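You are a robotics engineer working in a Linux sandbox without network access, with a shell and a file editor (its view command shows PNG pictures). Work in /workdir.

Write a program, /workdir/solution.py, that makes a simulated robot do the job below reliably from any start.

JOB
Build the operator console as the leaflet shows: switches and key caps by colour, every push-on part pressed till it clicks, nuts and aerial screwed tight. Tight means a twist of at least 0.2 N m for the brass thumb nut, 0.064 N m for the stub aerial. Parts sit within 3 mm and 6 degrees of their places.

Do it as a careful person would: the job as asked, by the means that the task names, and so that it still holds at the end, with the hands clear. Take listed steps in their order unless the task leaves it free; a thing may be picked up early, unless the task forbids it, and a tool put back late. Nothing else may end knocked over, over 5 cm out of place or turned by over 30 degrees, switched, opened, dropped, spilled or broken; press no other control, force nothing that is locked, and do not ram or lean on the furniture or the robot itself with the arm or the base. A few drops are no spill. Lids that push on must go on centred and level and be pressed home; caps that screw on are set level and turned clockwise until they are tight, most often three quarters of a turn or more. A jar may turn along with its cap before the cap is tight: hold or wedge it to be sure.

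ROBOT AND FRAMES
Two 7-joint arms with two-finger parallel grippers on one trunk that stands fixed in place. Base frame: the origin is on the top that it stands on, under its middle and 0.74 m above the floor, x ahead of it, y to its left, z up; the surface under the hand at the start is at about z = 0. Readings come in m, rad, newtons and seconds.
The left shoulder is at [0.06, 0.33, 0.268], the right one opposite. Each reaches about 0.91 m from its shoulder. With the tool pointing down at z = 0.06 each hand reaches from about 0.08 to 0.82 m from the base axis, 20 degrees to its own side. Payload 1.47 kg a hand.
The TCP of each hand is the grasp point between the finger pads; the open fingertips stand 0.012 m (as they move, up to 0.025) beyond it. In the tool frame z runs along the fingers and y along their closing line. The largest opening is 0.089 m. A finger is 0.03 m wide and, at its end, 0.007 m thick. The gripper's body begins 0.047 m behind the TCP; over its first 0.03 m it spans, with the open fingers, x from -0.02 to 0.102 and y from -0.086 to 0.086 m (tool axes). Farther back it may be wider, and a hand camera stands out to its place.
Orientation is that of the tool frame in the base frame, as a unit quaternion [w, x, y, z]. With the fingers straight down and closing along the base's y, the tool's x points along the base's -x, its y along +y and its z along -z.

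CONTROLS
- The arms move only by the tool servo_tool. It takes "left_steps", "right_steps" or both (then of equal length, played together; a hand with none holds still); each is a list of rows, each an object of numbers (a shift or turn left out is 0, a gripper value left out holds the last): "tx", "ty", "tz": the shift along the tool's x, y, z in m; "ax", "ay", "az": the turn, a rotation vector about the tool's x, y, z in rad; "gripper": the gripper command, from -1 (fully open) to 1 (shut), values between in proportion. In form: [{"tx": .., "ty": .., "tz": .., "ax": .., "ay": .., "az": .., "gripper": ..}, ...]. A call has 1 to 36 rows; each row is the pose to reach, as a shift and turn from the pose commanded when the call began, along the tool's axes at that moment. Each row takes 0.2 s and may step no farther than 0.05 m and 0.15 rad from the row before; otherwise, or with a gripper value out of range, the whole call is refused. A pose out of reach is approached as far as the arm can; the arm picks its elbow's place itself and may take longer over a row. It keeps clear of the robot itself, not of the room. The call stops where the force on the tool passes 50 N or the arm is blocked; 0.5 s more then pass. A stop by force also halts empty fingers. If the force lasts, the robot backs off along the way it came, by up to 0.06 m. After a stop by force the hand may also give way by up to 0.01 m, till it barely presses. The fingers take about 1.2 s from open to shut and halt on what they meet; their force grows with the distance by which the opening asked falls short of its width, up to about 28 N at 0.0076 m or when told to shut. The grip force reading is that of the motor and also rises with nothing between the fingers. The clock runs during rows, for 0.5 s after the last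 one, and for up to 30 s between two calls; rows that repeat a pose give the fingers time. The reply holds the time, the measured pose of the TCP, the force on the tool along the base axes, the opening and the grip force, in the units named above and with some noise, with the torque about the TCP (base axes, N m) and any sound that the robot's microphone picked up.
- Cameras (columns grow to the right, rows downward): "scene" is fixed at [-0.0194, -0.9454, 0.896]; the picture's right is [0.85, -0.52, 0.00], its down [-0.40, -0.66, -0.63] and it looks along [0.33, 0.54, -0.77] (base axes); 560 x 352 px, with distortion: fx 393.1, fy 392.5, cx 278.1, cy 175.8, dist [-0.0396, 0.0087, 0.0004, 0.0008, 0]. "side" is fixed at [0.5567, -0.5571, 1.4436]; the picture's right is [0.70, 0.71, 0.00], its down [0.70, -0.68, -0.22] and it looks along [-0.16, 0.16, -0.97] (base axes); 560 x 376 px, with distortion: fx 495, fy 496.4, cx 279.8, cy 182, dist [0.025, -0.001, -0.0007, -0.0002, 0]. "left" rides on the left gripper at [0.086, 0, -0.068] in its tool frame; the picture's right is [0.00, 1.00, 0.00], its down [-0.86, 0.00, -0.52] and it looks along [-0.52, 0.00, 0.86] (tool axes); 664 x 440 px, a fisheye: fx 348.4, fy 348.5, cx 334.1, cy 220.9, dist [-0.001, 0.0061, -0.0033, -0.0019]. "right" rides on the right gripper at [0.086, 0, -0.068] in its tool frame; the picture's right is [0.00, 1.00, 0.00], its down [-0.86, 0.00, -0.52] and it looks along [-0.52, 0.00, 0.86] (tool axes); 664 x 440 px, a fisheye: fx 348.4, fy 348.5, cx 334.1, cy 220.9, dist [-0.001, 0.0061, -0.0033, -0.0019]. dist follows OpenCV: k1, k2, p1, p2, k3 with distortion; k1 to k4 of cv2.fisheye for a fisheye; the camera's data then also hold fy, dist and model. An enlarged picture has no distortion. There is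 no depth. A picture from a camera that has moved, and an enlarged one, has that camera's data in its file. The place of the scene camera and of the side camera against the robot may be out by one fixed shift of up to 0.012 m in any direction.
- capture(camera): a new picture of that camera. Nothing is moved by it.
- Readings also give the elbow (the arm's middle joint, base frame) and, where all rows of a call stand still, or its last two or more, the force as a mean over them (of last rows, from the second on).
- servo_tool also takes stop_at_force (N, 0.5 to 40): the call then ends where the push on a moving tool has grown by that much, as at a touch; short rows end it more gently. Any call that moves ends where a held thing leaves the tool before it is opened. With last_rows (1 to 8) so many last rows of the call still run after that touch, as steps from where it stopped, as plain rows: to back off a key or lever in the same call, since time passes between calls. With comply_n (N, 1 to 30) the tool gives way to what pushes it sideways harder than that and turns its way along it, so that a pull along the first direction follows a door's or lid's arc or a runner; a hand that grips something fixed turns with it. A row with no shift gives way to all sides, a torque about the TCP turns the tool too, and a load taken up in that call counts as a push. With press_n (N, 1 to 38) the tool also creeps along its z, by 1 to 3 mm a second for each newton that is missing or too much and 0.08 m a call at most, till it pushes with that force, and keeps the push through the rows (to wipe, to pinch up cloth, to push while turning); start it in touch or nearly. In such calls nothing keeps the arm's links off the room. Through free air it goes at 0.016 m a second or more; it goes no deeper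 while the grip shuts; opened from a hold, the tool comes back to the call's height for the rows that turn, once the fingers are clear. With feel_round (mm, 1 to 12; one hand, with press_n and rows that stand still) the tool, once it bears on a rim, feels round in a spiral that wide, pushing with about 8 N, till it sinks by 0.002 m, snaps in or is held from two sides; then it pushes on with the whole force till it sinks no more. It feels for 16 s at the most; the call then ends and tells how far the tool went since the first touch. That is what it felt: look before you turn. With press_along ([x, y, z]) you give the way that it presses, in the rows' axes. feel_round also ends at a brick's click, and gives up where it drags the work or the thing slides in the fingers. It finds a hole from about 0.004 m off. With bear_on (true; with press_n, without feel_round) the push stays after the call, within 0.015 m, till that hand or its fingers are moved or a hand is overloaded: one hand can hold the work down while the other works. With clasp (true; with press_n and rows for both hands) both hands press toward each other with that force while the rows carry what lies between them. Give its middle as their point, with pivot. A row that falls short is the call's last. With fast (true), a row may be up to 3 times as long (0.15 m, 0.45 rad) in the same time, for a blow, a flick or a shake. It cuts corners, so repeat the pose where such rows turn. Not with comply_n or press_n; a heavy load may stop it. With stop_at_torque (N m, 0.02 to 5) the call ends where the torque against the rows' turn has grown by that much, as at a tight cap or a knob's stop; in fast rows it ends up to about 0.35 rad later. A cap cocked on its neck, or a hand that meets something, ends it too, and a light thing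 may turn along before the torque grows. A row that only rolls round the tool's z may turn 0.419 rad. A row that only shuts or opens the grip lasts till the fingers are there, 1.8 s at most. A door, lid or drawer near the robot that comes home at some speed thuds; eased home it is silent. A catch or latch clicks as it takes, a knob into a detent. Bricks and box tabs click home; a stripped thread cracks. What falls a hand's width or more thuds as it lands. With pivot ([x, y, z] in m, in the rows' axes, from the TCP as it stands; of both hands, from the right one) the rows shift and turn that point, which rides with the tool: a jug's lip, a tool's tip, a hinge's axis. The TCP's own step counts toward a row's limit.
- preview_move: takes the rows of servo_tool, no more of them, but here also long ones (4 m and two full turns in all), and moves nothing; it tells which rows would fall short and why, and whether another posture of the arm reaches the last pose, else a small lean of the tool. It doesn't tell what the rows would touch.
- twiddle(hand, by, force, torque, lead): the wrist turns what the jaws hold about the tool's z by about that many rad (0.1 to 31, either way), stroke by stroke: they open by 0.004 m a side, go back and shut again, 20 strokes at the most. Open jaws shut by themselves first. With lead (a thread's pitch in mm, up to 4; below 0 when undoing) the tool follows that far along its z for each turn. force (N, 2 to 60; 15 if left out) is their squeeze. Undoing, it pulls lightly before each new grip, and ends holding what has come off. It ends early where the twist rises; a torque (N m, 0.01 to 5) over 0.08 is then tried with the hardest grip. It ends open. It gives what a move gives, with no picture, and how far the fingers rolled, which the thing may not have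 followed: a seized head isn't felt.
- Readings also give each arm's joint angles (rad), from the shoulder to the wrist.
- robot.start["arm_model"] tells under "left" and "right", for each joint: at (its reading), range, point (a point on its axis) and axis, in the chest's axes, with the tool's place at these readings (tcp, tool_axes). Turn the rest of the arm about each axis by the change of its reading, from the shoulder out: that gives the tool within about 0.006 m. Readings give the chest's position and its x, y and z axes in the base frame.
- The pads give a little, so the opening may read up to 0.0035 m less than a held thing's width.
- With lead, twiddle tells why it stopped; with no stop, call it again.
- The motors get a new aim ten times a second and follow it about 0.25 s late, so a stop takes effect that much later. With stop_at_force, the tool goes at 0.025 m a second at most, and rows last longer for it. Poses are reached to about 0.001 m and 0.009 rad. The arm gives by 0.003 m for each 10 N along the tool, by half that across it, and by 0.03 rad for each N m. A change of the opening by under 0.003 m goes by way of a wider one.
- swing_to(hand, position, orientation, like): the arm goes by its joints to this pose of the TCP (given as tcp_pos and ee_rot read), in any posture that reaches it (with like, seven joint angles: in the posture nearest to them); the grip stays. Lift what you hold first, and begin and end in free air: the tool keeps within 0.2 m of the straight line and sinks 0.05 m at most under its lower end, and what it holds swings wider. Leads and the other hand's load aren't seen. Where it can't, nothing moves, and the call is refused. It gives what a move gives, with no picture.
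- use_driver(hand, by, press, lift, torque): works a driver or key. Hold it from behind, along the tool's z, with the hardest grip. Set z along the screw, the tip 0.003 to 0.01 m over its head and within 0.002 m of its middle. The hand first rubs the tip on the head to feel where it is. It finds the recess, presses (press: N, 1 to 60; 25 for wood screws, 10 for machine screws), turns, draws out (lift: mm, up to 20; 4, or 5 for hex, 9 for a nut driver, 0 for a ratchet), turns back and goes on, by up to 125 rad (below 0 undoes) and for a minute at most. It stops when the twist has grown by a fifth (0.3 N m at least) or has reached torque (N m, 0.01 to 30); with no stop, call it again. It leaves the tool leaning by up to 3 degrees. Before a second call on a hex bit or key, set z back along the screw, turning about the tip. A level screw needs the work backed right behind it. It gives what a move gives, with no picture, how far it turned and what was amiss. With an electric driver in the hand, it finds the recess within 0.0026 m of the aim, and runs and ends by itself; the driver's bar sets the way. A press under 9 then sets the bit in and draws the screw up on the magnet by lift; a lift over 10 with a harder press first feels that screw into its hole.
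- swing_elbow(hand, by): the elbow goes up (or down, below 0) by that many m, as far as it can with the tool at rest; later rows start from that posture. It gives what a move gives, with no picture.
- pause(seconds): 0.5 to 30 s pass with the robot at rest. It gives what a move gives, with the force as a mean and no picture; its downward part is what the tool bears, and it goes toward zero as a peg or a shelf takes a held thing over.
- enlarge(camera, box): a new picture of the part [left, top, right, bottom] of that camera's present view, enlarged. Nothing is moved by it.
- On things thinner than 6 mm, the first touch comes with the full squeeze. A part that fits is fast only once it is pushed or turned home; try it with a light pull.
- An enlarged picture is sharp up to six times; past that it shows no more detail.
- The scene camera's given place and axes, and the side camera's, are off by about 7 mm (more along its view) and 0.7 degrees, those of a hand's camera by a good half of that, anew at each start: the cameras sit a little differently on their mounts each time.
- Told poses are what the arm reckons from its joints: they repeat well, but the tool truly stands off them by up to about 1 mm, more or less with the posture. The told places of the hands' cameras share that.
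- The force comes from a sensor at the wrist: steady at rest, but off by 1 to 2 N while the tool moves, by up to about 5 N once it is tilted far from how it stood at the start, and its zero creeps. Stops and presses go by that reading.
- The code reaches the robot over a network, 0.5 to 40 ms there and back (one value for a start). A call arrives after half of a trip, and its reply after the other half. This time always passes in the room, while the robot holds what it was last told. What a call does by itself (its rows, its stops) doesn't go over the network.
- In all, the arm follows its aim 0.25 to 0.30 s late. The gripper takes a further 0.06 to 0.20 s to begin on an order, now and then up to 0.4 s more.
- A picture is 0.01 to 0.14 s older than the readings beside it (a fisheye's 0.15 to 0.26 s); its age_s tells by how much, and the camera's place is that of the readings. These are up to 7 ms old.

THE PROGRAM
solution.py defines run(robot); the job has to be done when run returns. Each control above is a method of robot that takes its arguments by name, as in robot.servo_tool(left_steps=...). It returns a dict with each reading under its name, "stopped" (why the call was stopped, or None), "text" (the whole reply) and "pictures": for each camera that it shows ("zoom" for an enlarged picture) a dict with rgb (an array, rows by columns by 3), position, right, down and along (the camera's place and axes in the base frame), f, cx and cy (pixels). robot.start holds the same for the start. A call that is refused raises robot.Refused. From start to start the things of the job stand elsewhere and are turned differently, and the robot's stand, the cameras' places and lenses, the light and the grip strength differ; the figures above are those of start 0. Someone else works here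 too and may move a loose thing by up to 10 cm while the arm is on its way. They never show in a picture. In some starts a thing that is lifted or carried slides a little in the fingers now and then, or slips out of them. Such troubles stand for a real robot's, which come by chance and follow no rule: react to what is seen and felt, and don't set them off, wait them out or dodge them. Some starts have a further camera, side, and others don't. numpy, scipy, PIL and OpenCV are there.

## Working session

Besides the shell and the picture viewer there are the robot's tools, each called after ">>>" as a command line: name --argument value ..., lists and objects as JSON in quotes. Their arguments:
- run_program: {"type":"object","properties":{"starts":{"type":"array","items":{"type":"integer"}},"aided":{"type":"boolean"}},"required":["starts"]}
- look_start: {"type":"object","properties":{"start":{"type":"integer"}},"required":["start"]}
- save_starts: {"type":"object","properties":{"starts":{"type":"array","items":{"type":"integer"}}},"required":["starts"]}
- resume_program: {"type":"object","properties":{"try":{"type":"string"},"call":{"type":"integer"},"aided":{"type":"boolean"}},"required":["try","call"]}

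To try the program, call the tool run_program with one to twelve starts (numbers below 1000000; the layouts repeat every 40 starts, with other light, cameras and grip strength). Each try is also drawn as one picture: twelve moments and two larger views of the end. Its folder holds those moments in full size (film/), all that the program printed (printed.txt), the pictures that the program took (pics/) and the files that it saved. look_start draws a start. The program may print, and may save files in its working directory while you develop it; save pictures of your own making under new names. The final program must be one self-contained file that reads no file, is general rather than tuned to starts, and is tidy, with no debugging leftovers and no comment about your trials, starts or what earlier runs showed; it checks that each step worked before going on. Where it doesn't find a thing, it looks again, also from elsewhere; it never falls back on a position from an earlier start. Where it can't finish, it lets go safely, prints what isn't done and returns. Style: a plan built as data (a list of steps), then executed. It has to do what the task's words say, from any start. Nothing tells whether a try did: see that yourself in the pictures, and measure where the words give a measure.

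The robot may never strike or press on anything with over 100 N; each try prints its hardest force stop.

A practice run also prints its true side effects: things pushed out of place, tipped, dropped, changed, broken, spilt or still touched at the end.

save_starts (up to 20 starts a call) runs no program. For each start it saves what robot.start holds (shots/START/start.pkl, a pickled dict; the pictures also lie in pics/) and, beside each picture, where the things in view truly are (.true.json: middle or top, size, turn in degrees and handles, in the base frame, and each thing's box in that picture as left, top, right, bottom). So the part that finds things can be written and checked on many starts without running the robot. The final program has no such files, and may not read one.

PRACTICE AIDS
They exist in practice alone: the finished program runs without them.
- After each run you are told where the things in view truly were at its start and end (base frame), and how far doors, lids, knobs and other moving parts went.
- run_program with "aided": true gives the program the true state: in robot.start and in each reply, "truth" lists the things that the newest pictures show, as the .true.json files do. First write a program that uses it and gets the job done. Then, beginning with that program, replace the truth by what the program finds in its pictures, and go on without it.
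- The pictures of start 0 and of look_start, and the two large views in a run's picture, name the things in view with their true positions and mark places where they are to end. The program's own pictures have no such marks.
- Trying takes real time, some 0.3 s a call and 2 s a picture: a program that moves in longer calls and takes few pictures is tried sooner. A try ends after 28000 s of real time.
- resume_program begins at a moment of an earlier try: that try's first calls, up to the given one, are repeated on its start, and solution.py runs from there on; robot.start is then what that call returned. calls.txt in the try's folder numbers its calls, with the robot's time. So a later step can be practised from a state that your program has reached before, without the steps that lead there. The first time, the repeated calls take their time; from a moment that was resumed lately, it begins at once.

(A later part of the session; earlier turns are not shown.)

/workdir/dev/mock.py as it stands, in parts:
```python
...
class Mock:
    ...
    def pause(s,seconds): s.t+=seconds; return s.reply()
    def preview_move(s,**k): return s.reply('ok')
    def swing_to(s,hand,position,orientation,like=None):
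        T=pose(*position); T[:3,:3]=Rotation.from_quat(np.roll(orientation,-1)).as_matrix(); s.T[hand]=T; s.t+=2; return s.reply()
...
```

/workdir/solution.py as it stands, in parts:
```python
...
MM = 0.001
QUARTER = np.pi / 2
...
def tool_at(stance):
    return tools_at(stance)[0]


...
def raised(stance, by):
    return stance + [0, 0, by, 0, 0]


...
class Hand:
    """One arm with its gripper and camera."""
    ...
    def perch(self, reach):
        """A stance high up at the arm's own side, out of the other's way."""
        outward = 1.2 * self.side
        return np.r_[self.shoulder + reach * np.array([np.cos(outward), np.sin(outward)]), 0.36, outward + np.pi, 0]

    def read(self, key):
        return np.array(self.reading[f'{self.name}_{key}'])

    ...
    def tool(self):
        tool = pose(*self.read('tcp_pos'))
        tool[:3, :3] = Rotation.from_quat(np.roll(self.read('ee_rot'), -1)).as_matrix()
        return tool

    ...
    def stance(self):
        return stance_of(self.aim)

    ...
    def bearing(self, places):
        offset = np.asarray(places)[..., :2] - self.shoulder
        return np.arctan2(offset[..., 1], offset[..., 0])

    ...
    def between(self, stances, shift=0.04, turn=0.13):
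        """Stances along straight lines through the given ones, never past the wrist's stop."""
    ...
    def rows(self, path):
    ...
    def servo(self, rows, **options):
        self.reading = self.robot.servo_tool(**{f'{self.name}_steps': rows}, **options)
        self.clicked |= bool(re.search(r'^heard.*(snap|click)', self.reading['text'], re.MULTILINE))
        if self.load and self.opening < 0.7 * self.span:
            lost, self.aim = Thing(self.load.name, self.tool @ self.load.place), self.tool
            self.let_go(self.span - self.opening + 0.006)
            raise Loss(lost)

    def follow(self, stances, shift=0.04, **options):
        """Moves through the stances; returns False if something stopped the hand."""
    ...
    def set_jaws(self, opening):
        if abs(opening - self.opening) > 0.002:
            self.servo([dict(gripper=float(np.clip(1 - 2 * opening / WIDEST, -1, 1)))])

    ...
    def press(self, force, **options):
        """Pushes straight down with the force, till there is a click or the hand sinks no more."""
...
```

```bash
cd /workdir; cat dev/f.sh; grep -n "===== blue switch" -B14 -A60 runs/024_start112/log.txt | cut -c1-210
```

```text
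f () { grep -v "] elbow" runs/${R:-022}_start$1/log.txt | awk -v a=$2 -v b=$3 '{t=$1; gsub(/\[/,"",t); split(t,x,"/"); if (x[1]+0>=a && x[1]+0<=b) print}' | sed -e 's/ q \[.*//; s/^\[\([0-9]*\)\/[0-9]*\] /\1 /; s/, /,/g; s/mrad//g; s/ gf [^ ]*//' | cut -c1-${4:-150}; }
149-[634/1148] held 0.38 [0.593, -0.312, -4.564] free 0.49 [-2.3, -0.1, 4.1]mm [8, -62, -3]mrad v63
150-[635/1150] picked right w 0.0153 gf 22.50 [0.27, -0.45, 0.1, -2.63, 0.0] q [-0.3, -0.6, -0.3, 3.0, -0.2, 0.8, -0.9]
151-[639/1156] elbow right [-1.1, -0.4] [-1.1, -0.4] [0.0, -0.1, 0.0] 
152-[641/1161] held 0.48 [0.058, 0.165, 0.454] free 0.47 [-0.1, 0.2, 0.1]mm [1, -1, 3]mrad v64
153-[641/1161] whole 0.78 [-1.6, -0.4, 0.0]mm [0, 0, 6]mrad
154-[641/1161] deck 0.96 [-0.1, 0.0, 0.0]mm [0, 0, 1]mrad
155-[641/1161] guide 0.96 [-0.0, 0.0, 0.0]mm [0, 0, 0]mrad v64
156-[641/1161] held 0.47 [-0.092, 0.14, 0.427] free 0.48 [-0.0, 0.2, -0.0]mm [2, -2, 2]mrad v64
157-[642/1164] over 6.80 [0.1, 0.1] F [1, -1, 0]
158-[644/1167] touch 0.60 [-0.0, -0.1] F [1, -1, 0] ['heard: snap']
159-[649/1174] whole 0.83 [-0.2, -0.3, 0.0]mm [0, 0, -7]mrad
160-[649/1174] deck 0.94 [-0.1, -0.0, 0.0]mm [0, 0, 1]mrad
161-[649/1174] guide 0.94 [0.0, 0.0, 0.0]mm [0, 0, 0]mrad v65
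162-[649/1174] after 0.82 [-0.0, 0.0, 0.3]mm [0, 0, 6]mrad v65
163:[649/1174] ===== blue switch call 479
164-[659/1188] measured blue switch(0.419,-0.542,75;0.84) moved [0.1, -0.1] v66
165-[669/1199] held 0.27 [0.623, -0.078, 1.733] free 0.26 [-2.4, -0.6, 4.0]mm [-69, -16, 10]mrad v67
166-[671/1201] picked right w 0.0148 gf 22.50 [0.42, -0.54, 0.1, 1.31, -0.0] q [1.2, -0.2, -1.8, 2.4, -0.3, 0.7, 1.5]
167-[676/1210] elbow right [-0.5, -1.5] [-0.1, -2.8] [-0.6, 0.2, 1.0] 
168-[676/1211] REFUSED swing_to it found no way there; nothing moved
169-[676/1211] REFUSED swing_to it found no way there; nothing moved
170-[676/1212] REFUSED swing_to it found no way there; nothing moved
171-[676/1213] REFUSED swing_to it found no way there; nothing moved
172-[676/1213] swung right
173-[684/1224] MISHAP the right hand was stopped on its way
174-[695/1239] swung right
175-[698/1243] !! servo_tool stopped in row 12 (right hand): the held thing left the tool; the commanded pose is now the measured one ['heard: thud']
176-[699/1244] MISHAP the blue switch is no longer where it was
177-[705/1251] observe [0.288, -0.586] v68
178-[705/1260] comb blue switch(0.267,-0.652,-2;0.74) blue switch(0.267,-0.652,-2;0.74) blue switch(0.267,-0.652,-2;0.74) blue switch(0.267,-0.652,-2;0.74) lying blue switch(0.267,-0.660,88;0.32) lying blue swi
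179-[720/1277] measured blue switch(0.267,-0.652,-2;0.75) moved [-0.3, 0.3] v69
180-[730/1290] held 0.25 [0.639, -0.148, -2.504] free 0.34 [-4.7, -0.1, 5.7]mm [2, 106, -7]mrad v70
181-[732/1292] picked right w 0.0153 gf 23.50 [0.27, -0.65, 0.1, 1.54, 0.0] q [-1.5, -0.1, 0.5, 2.5, 0.1, 0.7, 0.6]
182-[732/1293] preview right hand would fall short: row 8 (row 8: the arm would meet the robot's body; short by 0.004 m and 0.0 rad; another posture of the arm reaches the last pose)
183-[732/1294] preview right hand would fall short: row 9 (row 9: the arm would meet the robot's body; short by 0.004 m and 0.0 rad; another posture of the arm reaches the last pose)
184-[732/1296] preview right hand would fall short: row 9 (row 9: the arm would meet the robot's body; short by 0.004 m and 0.0 rad; another posture of the arm reaches the last pose)
185-[732/1296] no way right [0.241, -0.296, 0.096, -1.566, 0.0]
186-[732/1297] preview right hand would fall short: row 4 (row 4: the arm would meet the robot's body; short by 0.004 m and 0.0 rad; another posture of the arm reaches the last pose)
187-[732/1297] preview right hand would fall short: row 5 (row 5: the arm would meet the robot's body; short by 0.004 m and 0.0 rad; another posture of the arm reaches the last pose)
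188-[732/1298] preview right hand would fall short: row 5 (row 5: the arm would meet the robot's body; short by 0.004 m and 0.0 rad; another posture of the arm reaches the last pose)
189-[732/1298] no way right [0.24, -0.297, 0.096, 1.576, -0.0]
190-[732/1298] MISHAP the seat of the blue switch cannot be reached
191-[740/1309] set down blue switch(0.270,-0.652,88;1.00)
192-[745/1316] measured blue switch(0.270,-0.654,-2;0.62) moved [-0.3, -1.3] v71
193-[755/1329] held 0.43 [0.775, -0.318, -0.961] free 0.38 [0.6, -0.1, -0.4]mm [18, 93, 13]mrad v72
194-[756/1331] picked right w 0.0153 gf 23.00 [0.27, -0.65, 0.1, 3.11, 0.0] q [-1.5, -0.1, 0.5, 2.5, 0.1, 0.7, -1.0]
195-[756/1332] preview right hand would fall short: row 5 (row 5: the arm would meet the robot's body; short by 0.004 m and 0.0 rad; another posture of the arm reaches the last pose)
196-[756/1333] preview right hand would fall short: row 5 (row 5: the arm would meet the robot's body; short by 0.004 m and 0.0 rad; another posture of the arm reaches the last pose)
197-[756/1334] preview right hand would fall short: row 6 (row 6: the arm would meet the robot's body; short by 0.004 m and 0.0 rad; another posture of the arm reaches the last pose)
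198-[756/1334] no way right [0.241, -0.295, 0.096, -1.567, 0.0]
199-[756/1335] preview right hand would fall short: row 5 (row 5: the arm would meet the robot's body; short by 0.003 m and 0.0 rad; another posture of the arm reaches the last pose)
200-[756/1335] preview right hand would fall short: row 6 (row 6: the arm would meet the robot's body; short by 0.003 m and 0.0 rad; another posture of the arm reaches the last pose)
201-[756/1336] preview right hand would fall short: row 6 (row 6: the arm would meet the robot's body; short by 0.003 m and 0.0 rad; another posture of the arm reaches the last pose)
202-[756/1336] no way right [0.24, -0.298, 0.096, 1.574, -0.0]
203-[756/1336] MISHAP the seat of the blue switch cannot be reached
204-[765/1347] set down blue switch(0.270,-0.652,178;1.00)
205-[770/1354] measured blue switch(0.271,-0.653,-2;0.73) moved [0.5, -1.0] v73
206-[780/1365] held 0.22 [0.752, -0.112, -1.497] free 0.31 [-2.1, -0.9, 3.3]mm [-115, 44, -28]mrad v74
207-[781/1368] picked right w 0.0148 gf 23.20 [0.27, -0.65, 0.09, 1.53, -0.0] q [-1.6, -0.1, 0.6, 2.5, 0.1, 0.7, 0.6]
208-[781/1369] preview right hand would fall short: row 8 (row 8: the arm would meet the robot's body; short by 0.005 m and 0.0 rad; another posture of the arm reaches the last pose)
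209-[781/1370] preview right hand would fall short: row 9 (row 9: the arm would meet the robot's body; short by 0.005 m and 0.0 rad; another posture of the arm reaches the last pose)
210-[781/1371] preview right hand would fall short: row 8 (row 8: the arm would meet the robot's body; short by 0.005 m and 0.0 rad; another posture of the arm reaches the last pose)
211-[781/1371] no way right [0.241, -0.296, 0.095, -1.567, 0.0]
212-[781/1371] preview right hand would fall short: row 4 (row 4: the arm would meet the robot's body; short by 0.005 m and 0.0 rad; another posture of the arm reaches the last pose)
213-[781/1372] preview right hand would fall short: row 4 (row 4: the arm would meet the robot's body; short by 0.005 m and 0.0 rad; another posture of the arm reaches the last pose)
214-[781/1372] preview right hand would fall short: row 5 (row 5: the arm would meet the robot's body; short by 0.005 m and 0.0 rad; another posture of the arm reaches the last pose)
215-[781/1372] no way right [0.24, -0.297, 0.095, 1.575, -0.0]
216-[781/1373] preview right hand would fall short: row 5 (row 5: the arm would meet the robot's body; short by 0.005 m and 0.0 rad; another posture of the arm reaches the last pose)
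217-[781/1374] preview right hand would fall short: row 5 (row 5: the arm would meet the robot's body; short by 0.005 m and 0.0 rad; another posture of the arm reaches the last pose)
218-[781/1374] preview right hand would fall short: row 5 (row 5: the arm would meet the robot's body; short by 0.005 m and 0.0 rad; another posture of the arm reaches the last pose)
219-[781/1374] no way right [0.241, -0.297, 0.095, -3.137, -0.0]
220-[781/1374] MISHAP the seat of the blue switch cannot be reached
221-[790/1384] set down blue switch(0.270,-0.652,88;1.00)
222-[792/1388] measured blue switch(0.270,-0.654,-2;0.74) moved [-0.2, -1.5] v75
223-[802/1399] held 0.28 [1.122, -0.231, 2.774] free 0.28 [-3.5, -0.6, 5.1]mm [-42, 94, -4]mrad v76
```

```bash
cd /workdir; for d in runs/024_*; do echo "## $d"; grep -E '!!|REFUSED|undo|top[0-9 ]|swung|no way' $d/log.txt | cut -c1-190 | head -8; done
```

```text
## runs/024_start100
[103/190] swung left
[257/536] !! servo_tool None ['heard: pop']
[1447/2536] swung right
## runs/024_start101
[108/189] swung left
[222/445] !! servo_tool None ['heard: pop']
## runs/024_start107
[102/186] swung left
[874/1568] swung right
## runs/024_start108
[89/176] no way left [0.338, -0.199, 0.194, 4.34, 0.0]
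[104/199] swung left
## runs/024_start110
[104/188] swung left
## runs/024_start112
[98/177] swung left
[188/413] !! servo_tool stopped in row 5 (left hand): the held thing left the tool; the commanded pose is now the measured one []
[339/666] !! servo_tool stopped in row 10 (left hand): the held thing left the tool; the commanded pose is now the measured one []
[676/1211] REFUSED swing_to it found no way there; nothing moved
[676/1211] REFUSED swing_to it found no way there; nothing moved
[676/1212] REFUSED swing_to it found no way there; nothing moved
[676/1213] REFUSED swing_to it found no way there; nothing moved
[676/1213] swung right
## runs/024_start114
[1238/2182] !! servo_tool stopped in row 9 (right hand): the held thing left the tool; the commanded pose is now the measured one []
## runs/024_start115
[101/184] swung left
[193/368] !! servo_tool None ['heard: pop']
[258/489] !! servo_tool stopped in row 5 (right hand): the held thing left the tool; the commanded pose is now the measured one []
[1355/2436] !! servo_tool stopped in row 11 (right hand): the held thing left the tool; the commanded pose is now the measured one []
## runs/024_start116
[107/192] swung left
[298/581] swung left
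## runs/024_start82
[100/191] swung left
## runs/024_start96
[288/548] no way left [0.154, -0.144, 0.155, 1.704, 0.0]
[340/635] no way right [0.242, -0.321, 0.105, 3.817, 0.0]
[1708/2940] swung right
## runs/024_start98
[105/188] swung left
[829/1552] !! servo_tool stopped in row 9 (left hand): the held thing left the tool; the commanded pose is now the measured one []
[1424/2574] swung right
```

```bash
cd /workdir; sed -n 95,150p runs/024_start112/log.txt | grep -E 'elbow|picked|=====|swung|set down' | cut -c1-200; echo; tail -22 runs/024_start112/log.txt | cut -c1-200; grep -n "swing_to\|swing_elbow" runs/024_start112/calls.txt | tail -20 | cut -c1-200; echo; for s in 100 101 115; do grep -B6 -A3 "heard: pop" runs/024_start$s/log.txt | cut -c1-150; echo; done
```

```text
[500/942] ===== board call 355
[518/965] elbow right [-1.0, -0.8] [-0.7, -0.3] [0.4, -0.3, 0.1] 
[529/983] picked right w 0.02 gf 23.10 [0.04, -0.53, 0.15, 1.29, -0.25] q [-1.4, -0.7, -0.3, 2.8, -0.1, 1.2, 0.3]
[537/995] elbow right [-0.7, 0.4] [-0.7, 0.2] [-0.1, -0.1, 0.0] 
[551/1025] ===== encoder call 392
[571/1051] picked right w 0.0188 gf 23.30 [0.58, -0.55, 0.1, 1.98, -0.0] q [-0.2, 0.5, -0.2, 1.8, 0.1, 0.9, 0.7]
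[586/1077] ===== joystick call 421
[603/1099] picked right w 0.028 gf 22.60 [0.44, -0.19, 0.1, 2.29, 0.0] q [0.0, 0.0, 0.3, 2.5, -0.0, 0.7, 1.2]
[617/1124] ===== red switch call 450
[623/1130] elbow right [-0.7, -0.4] [-0.6, -0.3] [-0.2, 0.0, -0.1] 
[635/1150] picked right w 0.0153 gf 22.50 [0.27, -0.45, 0.1, -2.63, 0.0] q [-0.3, -0.6, -0.3, 3.0, -0.2, 0.8, -0.9]

[892/1534] preview right hand would fall short: row 4 (row 4: the arm would meet the robot's body; short by 0.004 m and 0.0 rad; another posture of the arm reaches the last pose)
[892/1534] no way right [0.24, -0.296, 0.095, 1.571, -0.0]
[892/1537] preview right hand would fall short: row 5 (row 5: the arm would meet the robot's body; short by 0.004 m and 0.0 rad; another posture of the arm reaches the last pose)
[892/1537] preview right hand would fall short: row 5 (row 5: the arm would meet the robot's body; short by 0.004 m and 0.0 rad; another posture of the arm reaches the last pose)
[892/1538] preview right hand would fall short: row 5 (row 5: the arm would meet the robot's body; short by 0.004 m and 0.0 rad; another posture of the arm reaches the last pose)
[892/1538] no way right [0.24, -0.297, 0.095, -3.141, -0.0]
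[892/1538] MISHAP the seat of the blue switch cannot be reached
[902/1548] set down blue switch(0.270,-0.652,90;1.00)
[904/1552] measured blue switch(0.270,-0.653,0;0.75) moved [-0.1, -0.8] v85
[914/1563] held 0.22 [0.447, -0.067, 0.519] free 0.30 [-3.7, -0.4, 4.4]mm [-45, 108, 8]mrad v86
[916/1564] picked right w 0.0153 gf 22.70 [0.27, -0.65, 0.1, 1.57, -0.0] q [-1.5, -0.1, 0.5, 2.5, 0.1, 0.7, 0.5]
[925/1577] elbow right [-1.1, 0.4] [-1.0, 0.4] [0.1, 0.0, -0.1] 
[926/1579] MISHAP the right hand was stopped on its way
[937/1592] set down blue switch(0.300,-0.442,-90;1.00)
[941/1596] elbow right [-0.6, 0.5] [-0.6, 0.3] [-0.1, 0.2, -0.2] 
[942/1599] measured blue switch(0.301,-0.441,0;0.60) moved [0.7, 0.9] v87
[949/1607] held 0.47 [0.578, -0.314, 2.386] free 0.48 [0.9, 0.2, -0.8]mm [29, 87, 16]mrad v88
[951/1609] picked right w 0.0153 gf 22.90 [0.3, -0.44, 0.1, 3.14, 0.0] q [-0.7, -0.5, 0.3, 2.9, 0.2, 0.7, -0.6]
[955/1615] elbow right [-1.0, 0.3] [-1.0, 0.3] [0.2, -0.1, 0.1] 
[957/1617] MISHAP the right hand was stopped on its way
[966/1628] set down blue switch(0.300,-0.442,-90;1.00)
[973/1634] end
64:64 74.7 s swing_elbow
73:73 84.9 s swing_elbow
79:79 93.3 s swing_elbow
80:80 96.7 s swing_to
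85:85 103.6 s swing_elbow
90:90 108.7 s swing_elbow
95:95 113.9 s swing_elbow
100:100 119.5 s swing_elbow
123:123 177.9 s swing_elbow
243:243 355.1 s swing_elbow
261:261 387.3 s swing_elbow
367:367 518.0 s swing_elbow
379:379 537.0 s swing_elbow
455:455 623.0 s swing_elbow
469:469 638.8 s swing_elbow
499:499 676.5 s swing_elbow
508:508 693.4 s swing_to
744:744 924.7 s swing_elbow
756:756 941.2 s swing_elbow
767:767 955.1 s swing_elbow

[241/506] held 0.81 [-0.27, -0.019, -0.0] free 0.79 [0.4, 0.1, -0.4]mm [9, -12, 0]mrad v28
[247/515] over 8.50 [-0.9, 0.1] F [0, 0, 0]
[248/517] touch 4.90 [0.3, -0.2] F [-1, 0, 0]
[250/520] press 4.70 [0.3, -0.2] F [-3, 3, 7]
[255/530] felt -0.10 [-0.7, 1.0] F [0, 0, 2] ['the left tool went since the first touch: [-0.001, 0.0013, -0.0047]', 'stopped in row 6 (left hand): it
[256/535] press13 -0.30 [-0.3, 0.1] F [-3, 4, 13] ['heard: snap']
[257/536] !! servo_tool None ['heard: pop']
[262/544] whole 0.72 [-0.2, 0.0, 0.0]mm [0, 0, -1]mrad
[262/544] deck 0.73 [-0.1, 0.1, 0.0]mm [0, 0, 0]mrad
[262/544] guide 0.73 [0.0, 0.0, -0.0]mm [0, 0, 0]mrad v29

[204/411] held 0.80 [-0.368, -0.082, 0.0] free 0.78 [-0.6, 0.0, 0.2]mm [7, -1, 0]mrad v23
[208/419] over 7.80 [0.2, -0.2] F [0, 0, 0]
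[210/421] touch 4.70 [0.1, -0.2] F [0, 0, 1]
[211/425] press 4.30 [-0.3, -0.5] F [-3, 3, 6]
[216/436] felt 0.50 [-0.4, -0.3] F [-1, 0, 2] ['the left tool went since the first touch: [0.0, 0.0003, -0.0039]', 'stopped in row 6 (left hand): it s
[218/440] press13 0 [-0.4, -0.5] F [-5, 6, 13] ['heard: snap']
[222/445] !! servo_tool None ['heard: pop']
[225/451] whole 0.80 [0.2, -0.1, 0.0]mm [0, 0, -2]mrad
[225/451] deck 0.84 [-0.1, 0.1, 0.0]mm [0, 0, 1]mrad
[225/451] guide 0.84 [-0.0, -0.0, 0.0]mm [0, 0, 0]mrad v24

[181/349] held 0.73 [-0.015, -0.034, -0.0] free 0.73 [0.1, -0.1, -0.1]mm [-3, -1, 0]mrad v23
[182/351] over 7.60 [-0.1, 0.2] F [0, 0, 0]
[184/353] touch 4.60 [-0.0, -0.0] F [0, 0, 1]
[186/355] press 4.20 [-0.3, 0.1] F [-3, 0, 6]
[190/363] felt -0.50 [-0.7, 0.6] F [-1, 0, 3] ['the right tool went since the first touch: [-0.0005, 0.0004, -0.0048]', 'stopped in row 6 (right hand)
[192/367] press13 -0.40 [-0.2, 0.6] F [-5, -2, 13] ['heard: snap']
[193/368] !! servo_tool None ['heard: pop']
[196/375] whole 0.81 [-0.3, -0.0, 0.0]mm [0, 0, -1]mrad
[196/375] deck 0.82 [0.0, 0.1, -0.0]mm [0, 0, 0]mrad
[196/375] guide 0.82 [0.0, 0.0, -0.0]mm [0, 0, 0]mrad v24
```

View /workdir/runs/024_start112/film.png

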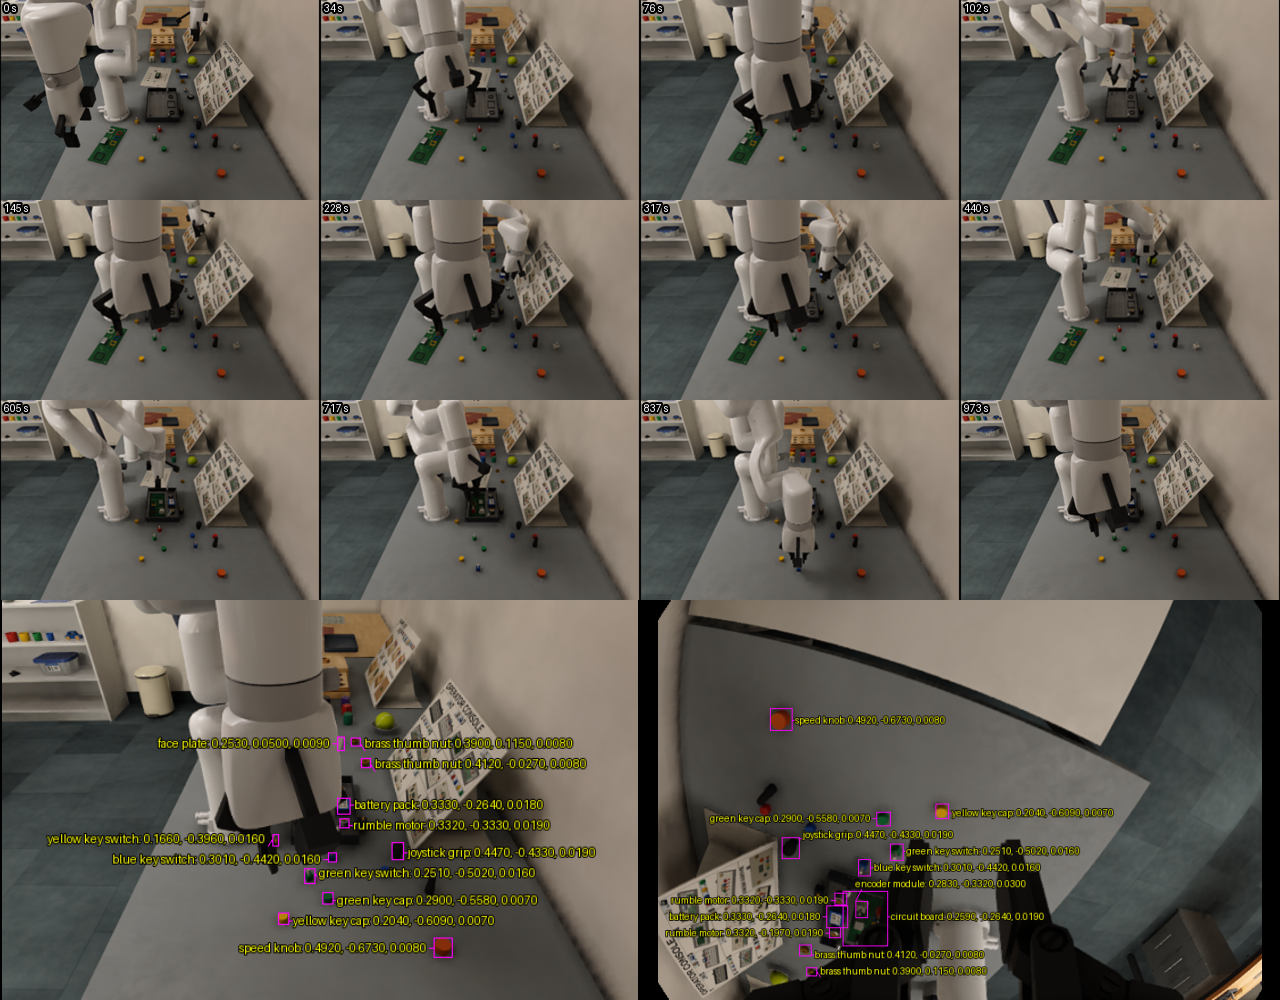

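```bash
cd /workdir; grep -l "heard.*pop" runs/*/log.txt; grep -h "heard" runs/0[12]*/log.txt | grep -o "heard: [a-z ,]*" | sort | uniq -c; ls runs/024_start101; awk '$2>=209 && $2<=226' runs/024_start101/calls.txt; for s in 100 101 115; do grep -B8 -A6 "heard: pop" runs/024_start$s/log.txt | grep -E "after|felt" | cut -c1-400; done; grep -h -B1 -A0 "felt" runs/024*/log.txt | cut -c1-90 | head -60
```

```text
runs/024_start100/log.txt
runs/024_start101/log.txt
runs/024_start115/log.txt
      3 heard: pop
    586 heard: snap
      1 heard: thud
calls.txt
film
film.png
log.pkl
log.txt
pics
printed.txt
solution.py
v
152 209.5 s servo_tool
153 211.3 s servo_tool
154 216.2 s servo_tool
155 218.0 s servo_tool
156 219.0 s servo_tool
157 221.5 s servo_tool
158 223.1 s servo_tool
159 223.8 s servo_tool
160 224.8 s pause
161 224.9 s enlarge
[255/530] felt -0.10 [-0.7, 1.0] F [0, 0, 2] ['the left tool went since the first touch: [-0.001, 0.0013, -0.0047]', 'stopped in row 6 (left hand): it sank and bears again, or is held from two sides; the commanded pose is now the measured one']
[262/544] after 0.97 [-0.0, -0.1, 0.1]mm [0, 0, 0]mrad v29
[216/436] felt 0.50 [-0.4, -0.3] F [-1, 0, 2] ['the left tool went since the first touch: [0.0, 0.0003, -0.0039]', 'stopped in row 6 (left hand): it sank and bears again, or is held from two sides; the commanded pose is now the measured one']
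[225/452] after 0.80 [0.0, 0.1, 0.9]mm [0, 0, 0]mrad v24
[190/363] felt -0.50 [-0.7, 0.6] F [-1, 0, 3] ['the right tool went since the first touch: [-0.0005, 0.0004, -0.0048]', 'stopped in row 6 (right hand): it sank and bears again, or is held from two sides; the commanded pose is now the measured one']
[196/376] after 0.88 [-0.5, -0.0, -0.4]mm [0, 0, 0]mrad v24
[250/520] press 4.70 [0.3, -0.2] F [-3, 3, 7]
[255/530] felt -0.10 [-0.7, 1.0] F [0, 0, 2] ['the left tool went since the first touch: [
--
[432/829] press 3.10 [0.5, -1.3] F [-2, 0, 8]
[437/841] felt -0.50 [-1.0, 2.4] F [0, -1, 1] ['the left tool went since the first touch: 
--
[211/425] press 4.30 [-0.3, -0.5] F [-3, 3, 6]
[216/436] felt 0.50 [-0.4, -0.3] F [-1, 0, 2] ['the left tool went since the first touch: 
--
[266/513] press 4.40 [0.0, 0.4] F [-3, -2, 5]
[268/517] felt -0.50 [-0.3, 0.1] F [0, -1, 0] ['the right tool went since the first touch:
--
[203/415] press 4.40 [0.2, -0.5] F [-2, 2, 5]
[206/420] felt -0.90 [-0.6, -0.2] F [0, 0, 0] ['the left tool went since the first touch: 
--
[239/500] press 4.30 [0.2, 0.4] F [-3, -1, 6]
[242/504] felt -0.90 [-0.8, 0.2] F [0, 0, 0] ['the right tool went since the first touch: 
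--
[294/580] press 4.50 [-0.2, -0.1] F [-3, 0, 6]
[296/583] felt -0.40 [-0.3, -0.2] F [0, 0, 1] ['the right tool went since the first touch:
--
[171/337] press 4.70 [0.1, 0.1] F [-3, 0, 6]
[173/342] felt -0.70 [-1.1, 0.2] F [0, -1, 0] ['the right tool went since the first touch:
--
[201/391] press 4.50 [-0.0, 0.0] F [-3, 0, 5]
[203/396] felt -0.50 [-0.6, 0.2] F [0, 0, 0] ['the right tool went since the first touch: 
--
[186/355] press 4.20 [-0.3, 0.1] F [-3, 0, 6]
[190/363] felt -0.50 [-0.7, 0.6] F [-1, 0, 3] ['the right tool went since the first touch:
```

```bash
cd /workdir; for r in 018 022 024; do echo $r $(cat runs/${r}_*/log.txt | grep -c "press13"); done; grep -H "press13\|press20" runs/018_*/log.txt runs/022_*/log.txt runs/024_*/log.txt | cut -c6-110 | head -40; grep -c "startswith('heard')" runs/018_start27/solution.py runs/022_start32/solution.py; ls dev/*exp* src/ 2>/dev/null; for r in 024; do cat runs/${r}_*/log.txt | grep "heard: snap" | awk '{print $2}' | sort | uniq -c; done
```

```text
018 21
022 17
024 30
018_start20/log.txt:[1280/2315] press13 -1.00 [0.9, 0.8] F [-1, -3, 14] ['heard: snap']
018_start20/log.txt:[1319/2370] press13 -0.80 [0.2, 0.0] F [-3, -2, 13] ['heard: snap']
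018_start20/log.txt:[1364/2431] press13 -0.60 [0.6, 0.7] F [-3, -3, 13] ['heard: snap']
018_start21/log.txt:[240/498] press13 -0.40 [-0.6, 0.4] F [-5, -3, 12]
018_start21/log.txt:[242/503] press20 -0.40 [-0.5, 0.4] F [-9, -5, 21]
018_start21/log.txt:[259/546] press13 -0.40 [-0.0, 0.2] F [-6, -3, 12]
018_start21/log.txt:[260/551] press20 -0.40 [-0.0, 0.2] F [-9, -5, 21]
018_start21/log.txt:[280/595] press13 -0.60 [-0.2, -0.0] F [-6, -2, 12]
018_start21/log.txt:[282/599] press20 -0.60 [-0.1, -0.0] F [-9, -4, 22]
018_start21/log.txt:[1146/2188] press13 -0.70 [0.5, -0.1] F [-3, 1, 11] ['heard: snap']
018_start22/log.txt:[1404/2494] press13 -0.80 [0.9, -0.0] F [-6, 1, 12] ['heard: snap']
018_start23/log.txt:[1270/2331] press13 -0.60 [1.4, 0.6] F [-3, -1, 11] ['heard: snap']
018_start23/log.txt:[1307/2391] press13 -0.70 [0.5, 0.3] F [-5, -2, 12] ['heard: snap']
018_start23/log.txt:[1350/2453] press13 -0.20 [0.5, 0.5] F [-4, -2, 13] ['heard: snap']
018_start23/log.txt:[1390/2511] press13 -0.80 [0.5, 0.2] F [-4, -2, 12] ['heard: snap']
018_start24/log.txt:[781/1417] press13 -0.80 [1.2, 1.0] F [-5, -2, 15]
018_start24/log.txt:[782/1423] press20 -0.90 [1.3, 1.1] F [-6, -2, 18]
018_start24/log.txt:[803/1472] press13 -1.20 [0.7, 1.1] F [-3, 0, 11]
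018_start24/log.txt:[804/1476] press20 -1.30 [1.0, 1.2] F [-6, -1, 20]
018_start24/log.txt:[831/1546] press13 -1.60 [-0.6, 1.9] F [-2, -6, 12]
018_start24/log.txt:[833/1550] press20 -1.40 [-0.3, 1.9] F [-6, -4, 20]
018_start25/log.txt:[1289/2334] press13 -0.80 [0.5, -0.4] F [-2, 5, 13] ['heard: snap']
018_start25/log.txt:[1326/2389] press13 -0.80 [0.3, -0.5] F [-2, 4, 14] ['heard: snap']
018_start29/log.txt:[1107/2194] press13 -0.80 [1.0, -0.9] F [-3, 3, 13] ['heard: snap']
018_start29/log.txt:[1142/2248] press13 -0.90 [0.2, -0.9] F [-3, 5, 14] ['heard: snap']
018_start31/log.txt:[1204/2274] press13 -0.60 [0.4, 0.5] F [-4, -5, 13] ['heard: snap']
018_start31/log.txt:[1245/2332] press13 -0.90 [-0.0, 0.2] F [-4, -6, 14] ['heard: snap']
022_start33/log.txt:[1048/1836] press13 -0.50 [1.1, -0.2] F [-4, 0, 13] ['heard: snap']
022_start33/log.txt:[1132/1979] press13 -0.80 [1.0, 0.7] F [-5, -2, 12] ['heard: snap']
022_start33/log.txt:[1174/2032] press13 -0.80 [0.4, 0.3] F [-6, -4, 15] ['heard: snap']
022_start36/log.txt:[1065/1839] press13 -0.90 [0.8, 0.1] F [-4, 0, 11] ['heard: snap']
022_start37/log.txt:[1402/2292] press13 -0.70 [0.2, -0.1] F [-6, -2, 13] ['heard: snap']
022_start37/log.txt:[1435/2338] press13 -0.70 [0.1, -0.0] F [-6, -3, 14] ['heard: snap']
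022_start37/log.txt:[1476/2389] press13 -0.60 [0.2, 0.1] F [-4, -3, 13] ['heard: snap']
022_start37/log.txt:[1557/2502] press13 -0.70 [0.2, 0.3] F [-5, -3, 14] ['heard: snap']
022_start38/log.txt:[1038/1778] press13 -0.70 [1.3, 0.4] F [-4, -1, 14] ['heard: snap']
022_start38/log.txt:[1201/2027] press13 -0.60 [0.5, 0.1] F [-5, -1, 13] ['heard: snap']
022_start39/log.txt:[1225/2039] press13 -0.80 [0.5, 0.5] F [-3, -4, 13] ['heard: snap']
022_start39/log.txt:[1263/2095] press13 -0.70 [0.6, -0.1] F [-3, -4, 13] ['heard: snap']
022_start48/log.txt:[1252/2124] press13 -0.50 [0.0, -0.2] F [-5, 3, 12] ['heard: snap']
runs/018_start27/solution.py:1
runs/022_start32/solution.py:1
dev/exp.py

src/:
a_shapes.py
b_vision.py
c_hand.py
d_bench.py
e_job.py
z_debug.py
      7 felt
     48 press
     30 press13
     74 touch
```

```bash
cd /workdir; cat dev/exp.py | head -40; sed -n 1,200p runs/024_start101/log.txt | grep -n "=====" | head -3; grep -c . runs/024_start101/calls.txt; sed -n 138,156p runs/024_start101/calls.txt | tr '\n' ';'; grep -B12 "heard: pop" runs/024_start101/log.txt | cut -c1-160
```

```text
from mot import *
from models import *
MOUNT=nudge(np.array([.0008,-.002,.0054,-.0058,.0042,0]))
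def TT(a): T=np.eye(4); T[:3,:3]=a.R; T[:3,3]=a.p; return T
def yawof(T): return np.arctan2(T[1,0],T[0,0])
def desc(T): return f'{(T[:3,3]*1000).round(2)} r{np.degrees(Rot.from_matrix(T[:3,:3]).as_rotvec()).round(2)}'
def fit(v,solids,T0,sig,reaches,gap=.001,others=()):
    def terms(x): return [(v,solids,inv(v.T)@T0@nudge(x),'table',others)]
    x,i=solve(terms,np.zeros(6),sig,reaches,gap=gap); T=T0@nudge(x); v.p.setdefault('items',[]).append((solids,inv(v.T)@T)); return T,i['match']
def travel(a,p,R,z=.13,swing=True):
    if a.p[2]<z-.002: a.move([*a.p[:2],z])
    if swing: a.swing([*p[:2],z],R)
    else:
        q=a.like([*p[:2],z],R); h0=np.arctan2(-a.R[1,0],-a.R[0,0]); h1=np.arctan2(-R[1,0],-R[0,0])
        dq=-a.sg*((q[0]+q[2])-(a.q[0]+a.q[2]))+a.sg*(q[6]-a.q[6]); dh=dq+wrap(h1-h0-dq)
        n=int(abs(dh)/3)+1; p0=a.p
        for i in range(1,n+1): a.move(p0+(np.r_[p[:2],z]-p0)*i/n,att(h0+dh*i/n))
    a.exact(p,R)
def opn(w): return float(np.clip(1-2*w/.0887,-1,1))
def pick(a,name,xy,yaw,h,width,tip,off=(0,0),rel=None,margin=.016):
    R=att(h); d=np.array([np.cos(h),np.sin(h)]); big=name in('board','plate')
    T=pose(*xy,0,yaw); g=app(T,np.array([*off,0])); a.grip(-1)
    travel(a,[*(g[:2]+(0 if big else .03)*d),.15 if big else .09],R,.15)
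    v=View(a.zoom(around([*xy,0],.14 if big else .04,.04),name),MOUNT)
    T,q=fit(v,M[name],T,[.01,.01,1e-5,1e-5,1e-5,.05],[.006,.004,.002,.001,.0005],.003 if big else .001); print(name,'at',desc(T),round(q,2))
    if rel is not None: h=yawof(T)+rel; R=att(h)
    g=app(T,np.array([*off,0])); z=tip+tipz(width)
    a.move([*g[:2],z+.04],R,grip=opn(width+margin),hold=3); a.exact([*g[:2],z],R); a.grip(1); a.say('grip')
    H=inv(TT(a))@T; H[1,3]-=app(H,np.array([*off,0]))[1]
    return H
def inhand(a,v,name,H,sig=[.002,.002,.002,.02,.02,.03]):
    big=name in('board','plate'); oth=[(fingers(a.w),inv(v.T)@TT(a))]
    T,q=fit(v,M[name],TT(a)@H,sig,[.003,.002,.001,.0005,.0003],.003 if big else .0007,oth); return inv(TT(a))@T,q
def hover(a,name,H,base,TB,seat,rise):
    G=TB@seat@inv(H); G[2,3]+=rise; h=np.arctan2(-G[1,0],-G[0,0]); travel(a,G[:3,3],att(h),swing=False)
    big=name in('board','plate'); c=(TB@seat)[:3,3]
    v=View(a.zoom(around(c,.12 if big else .05,.04),name+' hover'),MOUNT)
    H1,q=inhand(a,v,name,H); print('  H ',desc(inv(H)@H1),round(q,2))
    oth=[(fingers(a.w),inv(v.T)@TT(a)),(M[name],inv(v.T)@TT(a)@H1)]
    TB1,q=fit(v,M[base],TB,[.002,.002,.001,.003,.003,.01],[.003,.002,.001,.0005],.002,oth); print('  TB',desc(inv(TB)@TB1),round(q,2))
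17:[160/342] ===== motor call 127
37:[225/452] ===== motor call 161
54:[272/527] ===== battery call 199
800
138 195.1 s servo_tool;139 196.5 s servo_tool;140 197.5 s pause;141 197.6 s enlarge;142 199.2 s servo_tool;143 199.3 s preview_move;144 201.5 s servo_tool;145 202.5 s servo_tool;146 203.5 s pause;147 203.5 s enlarge;148 205.2 s servo_tool;149 206.2 s servo_tool;150 207.2 s servo_tool;151 208.1 s servo_tool;152 209.5 s servo_tool;153 211.3 s servo_tool;154 216.2 s servo_tool;155 218.0 s servo_tool;156 219.0 s servo_tool;[198/394] held 0.65 [0.662, -0.139, -0.0] free 0.71 [-1.5, -0.2, 1.5]mm [0, 31, 0]mrad v22
[199/398] picked left w 0.0196 gf 28.20 [0.47, -0.09, 0.1, 2.36, 0.0] q [0.4, 0.6, 0.4, 1.7, -0.3, 0.9, 0.2]
[204/411] held 0.78 [-0.061, 0.013, -0.0] free 0.79 [-0.8, 0.1, 0.8]mm [7, 0, 0]mrad v23
[204/411] whole 0.80 [0.8, 0.5, 0.0]mm [0, 0, 2]mrad
[204/411] deck 0.85 [-0.1, 0.0, 0.0]mm [0, 0, 2]mrad
[204/411] guide 0.85 [-0.0, -0.0, 0.0]mm [0, 0, 0]mrad v23
[204/411] held 0.80 [-0.368, -0.082, 0.0] free 0.78 [-0.6, 0.0, 0.2]mm [7, -1, 0]mrad v23
[208/419] over 7.80 [0.2, -0.2] F [0, 0, 0]
[210/421] touch 4.70 [0.1, -0.2] F [0, 0, 1]
[211/425] press 4.30 [-0.3, -0.5] F [-3, 3, 6]
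[216/436] felt 0.50 [-0.4, -0.3] F [-1, 0, 2] ['the left tool went since the first touch: [0.0, 0.0003, -0.0039]', 'stopped in row 6 (left hand): it sank and be
[218/440] press13 0 [-0.4, -0.5] F [-5, 6, 13] ['heard: snap']
[222/445] !! servo_tool None ['heard: pop']
```

```bash
cd /workdir; cat src/[a-e]_*.py > solution.py; cat >> solution.py <<'E'

def run(robot):
    h = Hand(robot, 'left'); p0 = h.tool[:3, 3].copy()
    def p(tag): print(tag, ((h.tool[:3, 3] - p0) / MM).round(1), 'aim', ((h.aim[:3, 3] - p0) / MM).round(1), 'F', h.read('ft_force').round(1), 'T', h.read('ft_torque').round(2), 'w', h.opening, [l for l in h.reading['text'].split('\n') if l.startswith(('heard', 'stopped'))])
    p('start'); h.press(13); p('press')
    h.reading = robot.pause(seconds=1); p('pause')
    h.servo([{}] * 3); p('still')
    for i in range(5):
        h.servo([dict(tz=-0.001)] * 3); p('up')
    h.set_jaws(h.opening + .006); p('open')
E
```

```text
(no output)
```

>>> resume_program --try "024_start101" --call 154

```text
start 101: the program ran to its end; ended at 228 s after 10 calls; force stops 0; side effects: oc case is still touched; picture: runs/025_start101/film.png
truly, at the start (base frame, m): battery pack middle [0.393, -0.012, 0.01], turned -117.0 degrees; circuit board middle [0.2, -0.525, 0.009], turned -34.0 degrees; face plate middle [0.193, 0.123, 0.009], turned -172.0 degrees; rumble motor middle [0.471, -0.091, 0.011], turned 179.0 degrees; brass thumb nut middle [0.624, 0.117, 0.008], turned -161.0 degrees; rumble motor middle [0.517, -0.328, 0.011], turned -79.0 degrees; brass thumb nut middle [0.48, -0.028, 0.008], turned 14.0 degrees; joystick module middle [0.253, -0.011, 0.018], turned 9.0 degrees; joystick grip middle [0.449, -0.606, 0.019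], turned -139.0 degrees; encoder module middle [0.506, -0.426, 0.017], turned -179.0 degrees; speed knob middle [0.343, -0.601, 0.008], turned -82.0 degrees; green key switch middle [0.416, -0.39, 0.016], turned -31.0 degrees; green key cap middle [0.504, -0.466, 0.007], turned -83.0 degrees; yellow key switch middle [0.323, -0.4, 0.016], turned -9.0 degrees; yellow key cap middle [0.484, -0.542, 0.007], turned 81.0 degrees; blue key switch middle [0.385, -0.691, 0.016], turned -61.0 degrees
truly, at the end (base frame, m): battery pack middle [0.393, -0.012, 0.01], turned -117.0 degrees; circuit board middle [0.2, -0.525, 0.009], turned -34.0 degrees; face plate middle [0.193, 0.123, 0.009], turned -172.0 degrees; rumble motor middle [0.382, -0.147, 0.02], turned -136.0 degrees; brass thumb nut middle [0.624, 0.117, 0.008], turned -161.0 degrees; rumble motor middle [0.517, -0.328, 0.011], turned -79.0 degrees; brass thumb nut middle [0.48, -0.028, 0.008], turned 14.0 degrees; joystick module middle [0.253, -0.011, 0.018], turned 9.0 degrees; joystick grip middle [0.449, -0.606, 0.019], turned -139.0 degrees; encoder module middle [0.506, -0.426, 0.017], turned -179.0 degrees; speed knob middle [0.343, -0.601, 0.008], turned -82.0 degrees; green key switch middle [0.416, -0.39, 0.016], turned -31.0 degrees; green key cap middle [0.504, -0.466, 0.007], turned -83.0 degrees; yellow key switch middle [0.323, -0.4, 0.016], turned -9.0 degrees; yellow key cap middle [0.484, -0.542, 0.007], turned 81.0 degrees; blue key switch middle [0.385, -0.691, 0.016], turned -61.0 degrees
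start [0. 0. 0.] aim [0. 0. 0.] F [-1.1  0.3  2.1] T [0.01 0.   0.  ] w 0.0196 ['stopped in row 6 (left hand): it sank and bears again, or is held from two sides; the commanded pose is now the measured one']
press [-0.1 -0.1 -0.5] aim [-0.1 -0.1 -4.3] F [-4.7  6.4 12.8] T [0.02 0.06 0.02] w 0.0196 ['heard: snap']
pause [-0.1 -0.2 -0.5] aim [-0.1 -0.1 -4.3] F [-4.8  6.3 12.8] T [0.02 0.05 0.03] w 0.0196 []
still [ 0.  -0.2 -0.5] aim [-0.1 -0.1 -4.3] F [-4.7  6.2 12.7] T [0.03 0.06 0.01] w 0.0196 []
up [ 0.  -0.2 -0.5] aim [-0.1 -0.1 -4.3] F [-4.   5.3 10.9] T [0.01 0.05 0.03] w 0.0196 []
up [ 0.  -0.2 -0.5] aim [-0.1 -0.1 -4.3] F [-3.4  4.1  8.9] T [0.   0.02 0.02] w 0.0196 []
up [ 0.  -0.2 -0.5] aim [-0.1 -0.1 -4.3] F [-2.9  3.2  7. ] T [-0.02  0.    0.02] w 0.0196 []
up [ 0.  -0.2 -0.5] aim [-0.1 -0.1 -4.3] F [-2.   2.2  5.1] T [-0.04  0.01  0.01] w 0.0196 []
up [ 0.  -0.2 -0.5] aim [-0.1 -0.1 -4.3] F [-1.6  1.   3.1] T [-0.04 -0.03  0.01] w 0.0196 []
open [ 0.1  0.4 -1.3] aim [-0.1 -0.1 -4.3] F [ 0.1 -0.8  0.4] T [0.02 0.01 0.01] w 0.026 ['heard: pop']
```

```bash
cd /workdir; cat src/[a-e]_*.py > solution.py; cat >> solution.py <<'E'

def run(robot):
    h = Hand(robot, 'right')
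    print([(np.round(j['range'], 2).tolist()) for j in robot.start.get('arm_model', {}).get('right', {}).get('joints', [])])
    def p(tag): print(tag, h.stance.round(2), 'q', h.read('joint angles').round(2).tolist(), 'el', h.read('elbow').round(2), 't', round(h.reading['time_s']))
    def swing(st, like, tag):
        turn = Rotation.from_matrix(tool_at(st)[:3, :3])
        try:
            h.reading = robot.swing_to(hand='right', position=st[:3].tolist(), orientation=np.roll(turn.as_quat(), 1).tolist(), like=[float(x) for x in like]); h.aim = h.tool; p(tag); return True
        except robot.Refused as e: print(tag, 'refused'); return False
    p('start'); q = h.read('joint angles')
    L = [-1.2, 0, 0, 1.9, 0, 1.3, 0]
    swing(h.perch(.42), L, 'orig') or swing(h.stance, L, 'same') or swing(h.stance, [-1.2, -q[1], 0, *q[3:]], 'same-q') or swing(h.perch(.42), (q + L) / 2, 'half') or swing(h.perch(.42) + [0, 0, .08, 0, 0], L, 'higher') or swing(h.perch(.42) - [0, 0, .12, 0, 0], L, 'lower')
    swing(h.perch(.42), L, 'again')
    for y, hd in ((-.297, np.pi), (-.33, -QUARTER), (-.36, QUARTER), (-.40, np.pi)):
        goal = np.array([.241, y, .096, hd, 0]); b = h.bearing(goal)
        gate = np.r_[h.shoulder + .3 * np.array([np.cos(b), np.sin(b)]), .22, hd, 0]
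        h.follow([raised(h.stance, max(0, .22 - h.stance[2])), gate]); p('gate')
        q = h.read('joint angles'); swing(gate, [b, q[1], 0, q[3], 0, q[5], q[6]], 'swung')
        for dx in (0, -.01, -.02, -.03):
            path = h.between([h.stance, goal + [dx, 0, 0, 0, 0], goal + [dx, 0, -.05, 0, 0]], .15, .5)
            print(dx, robot.preview_move(right_steps=h.rows(path))['text'][:110])
        h.follow([goal]); p('there')
        h.follow([np.array([.42, -.54, .12, hd, 0])]); p('out')
E
```

```text
(no output)
```

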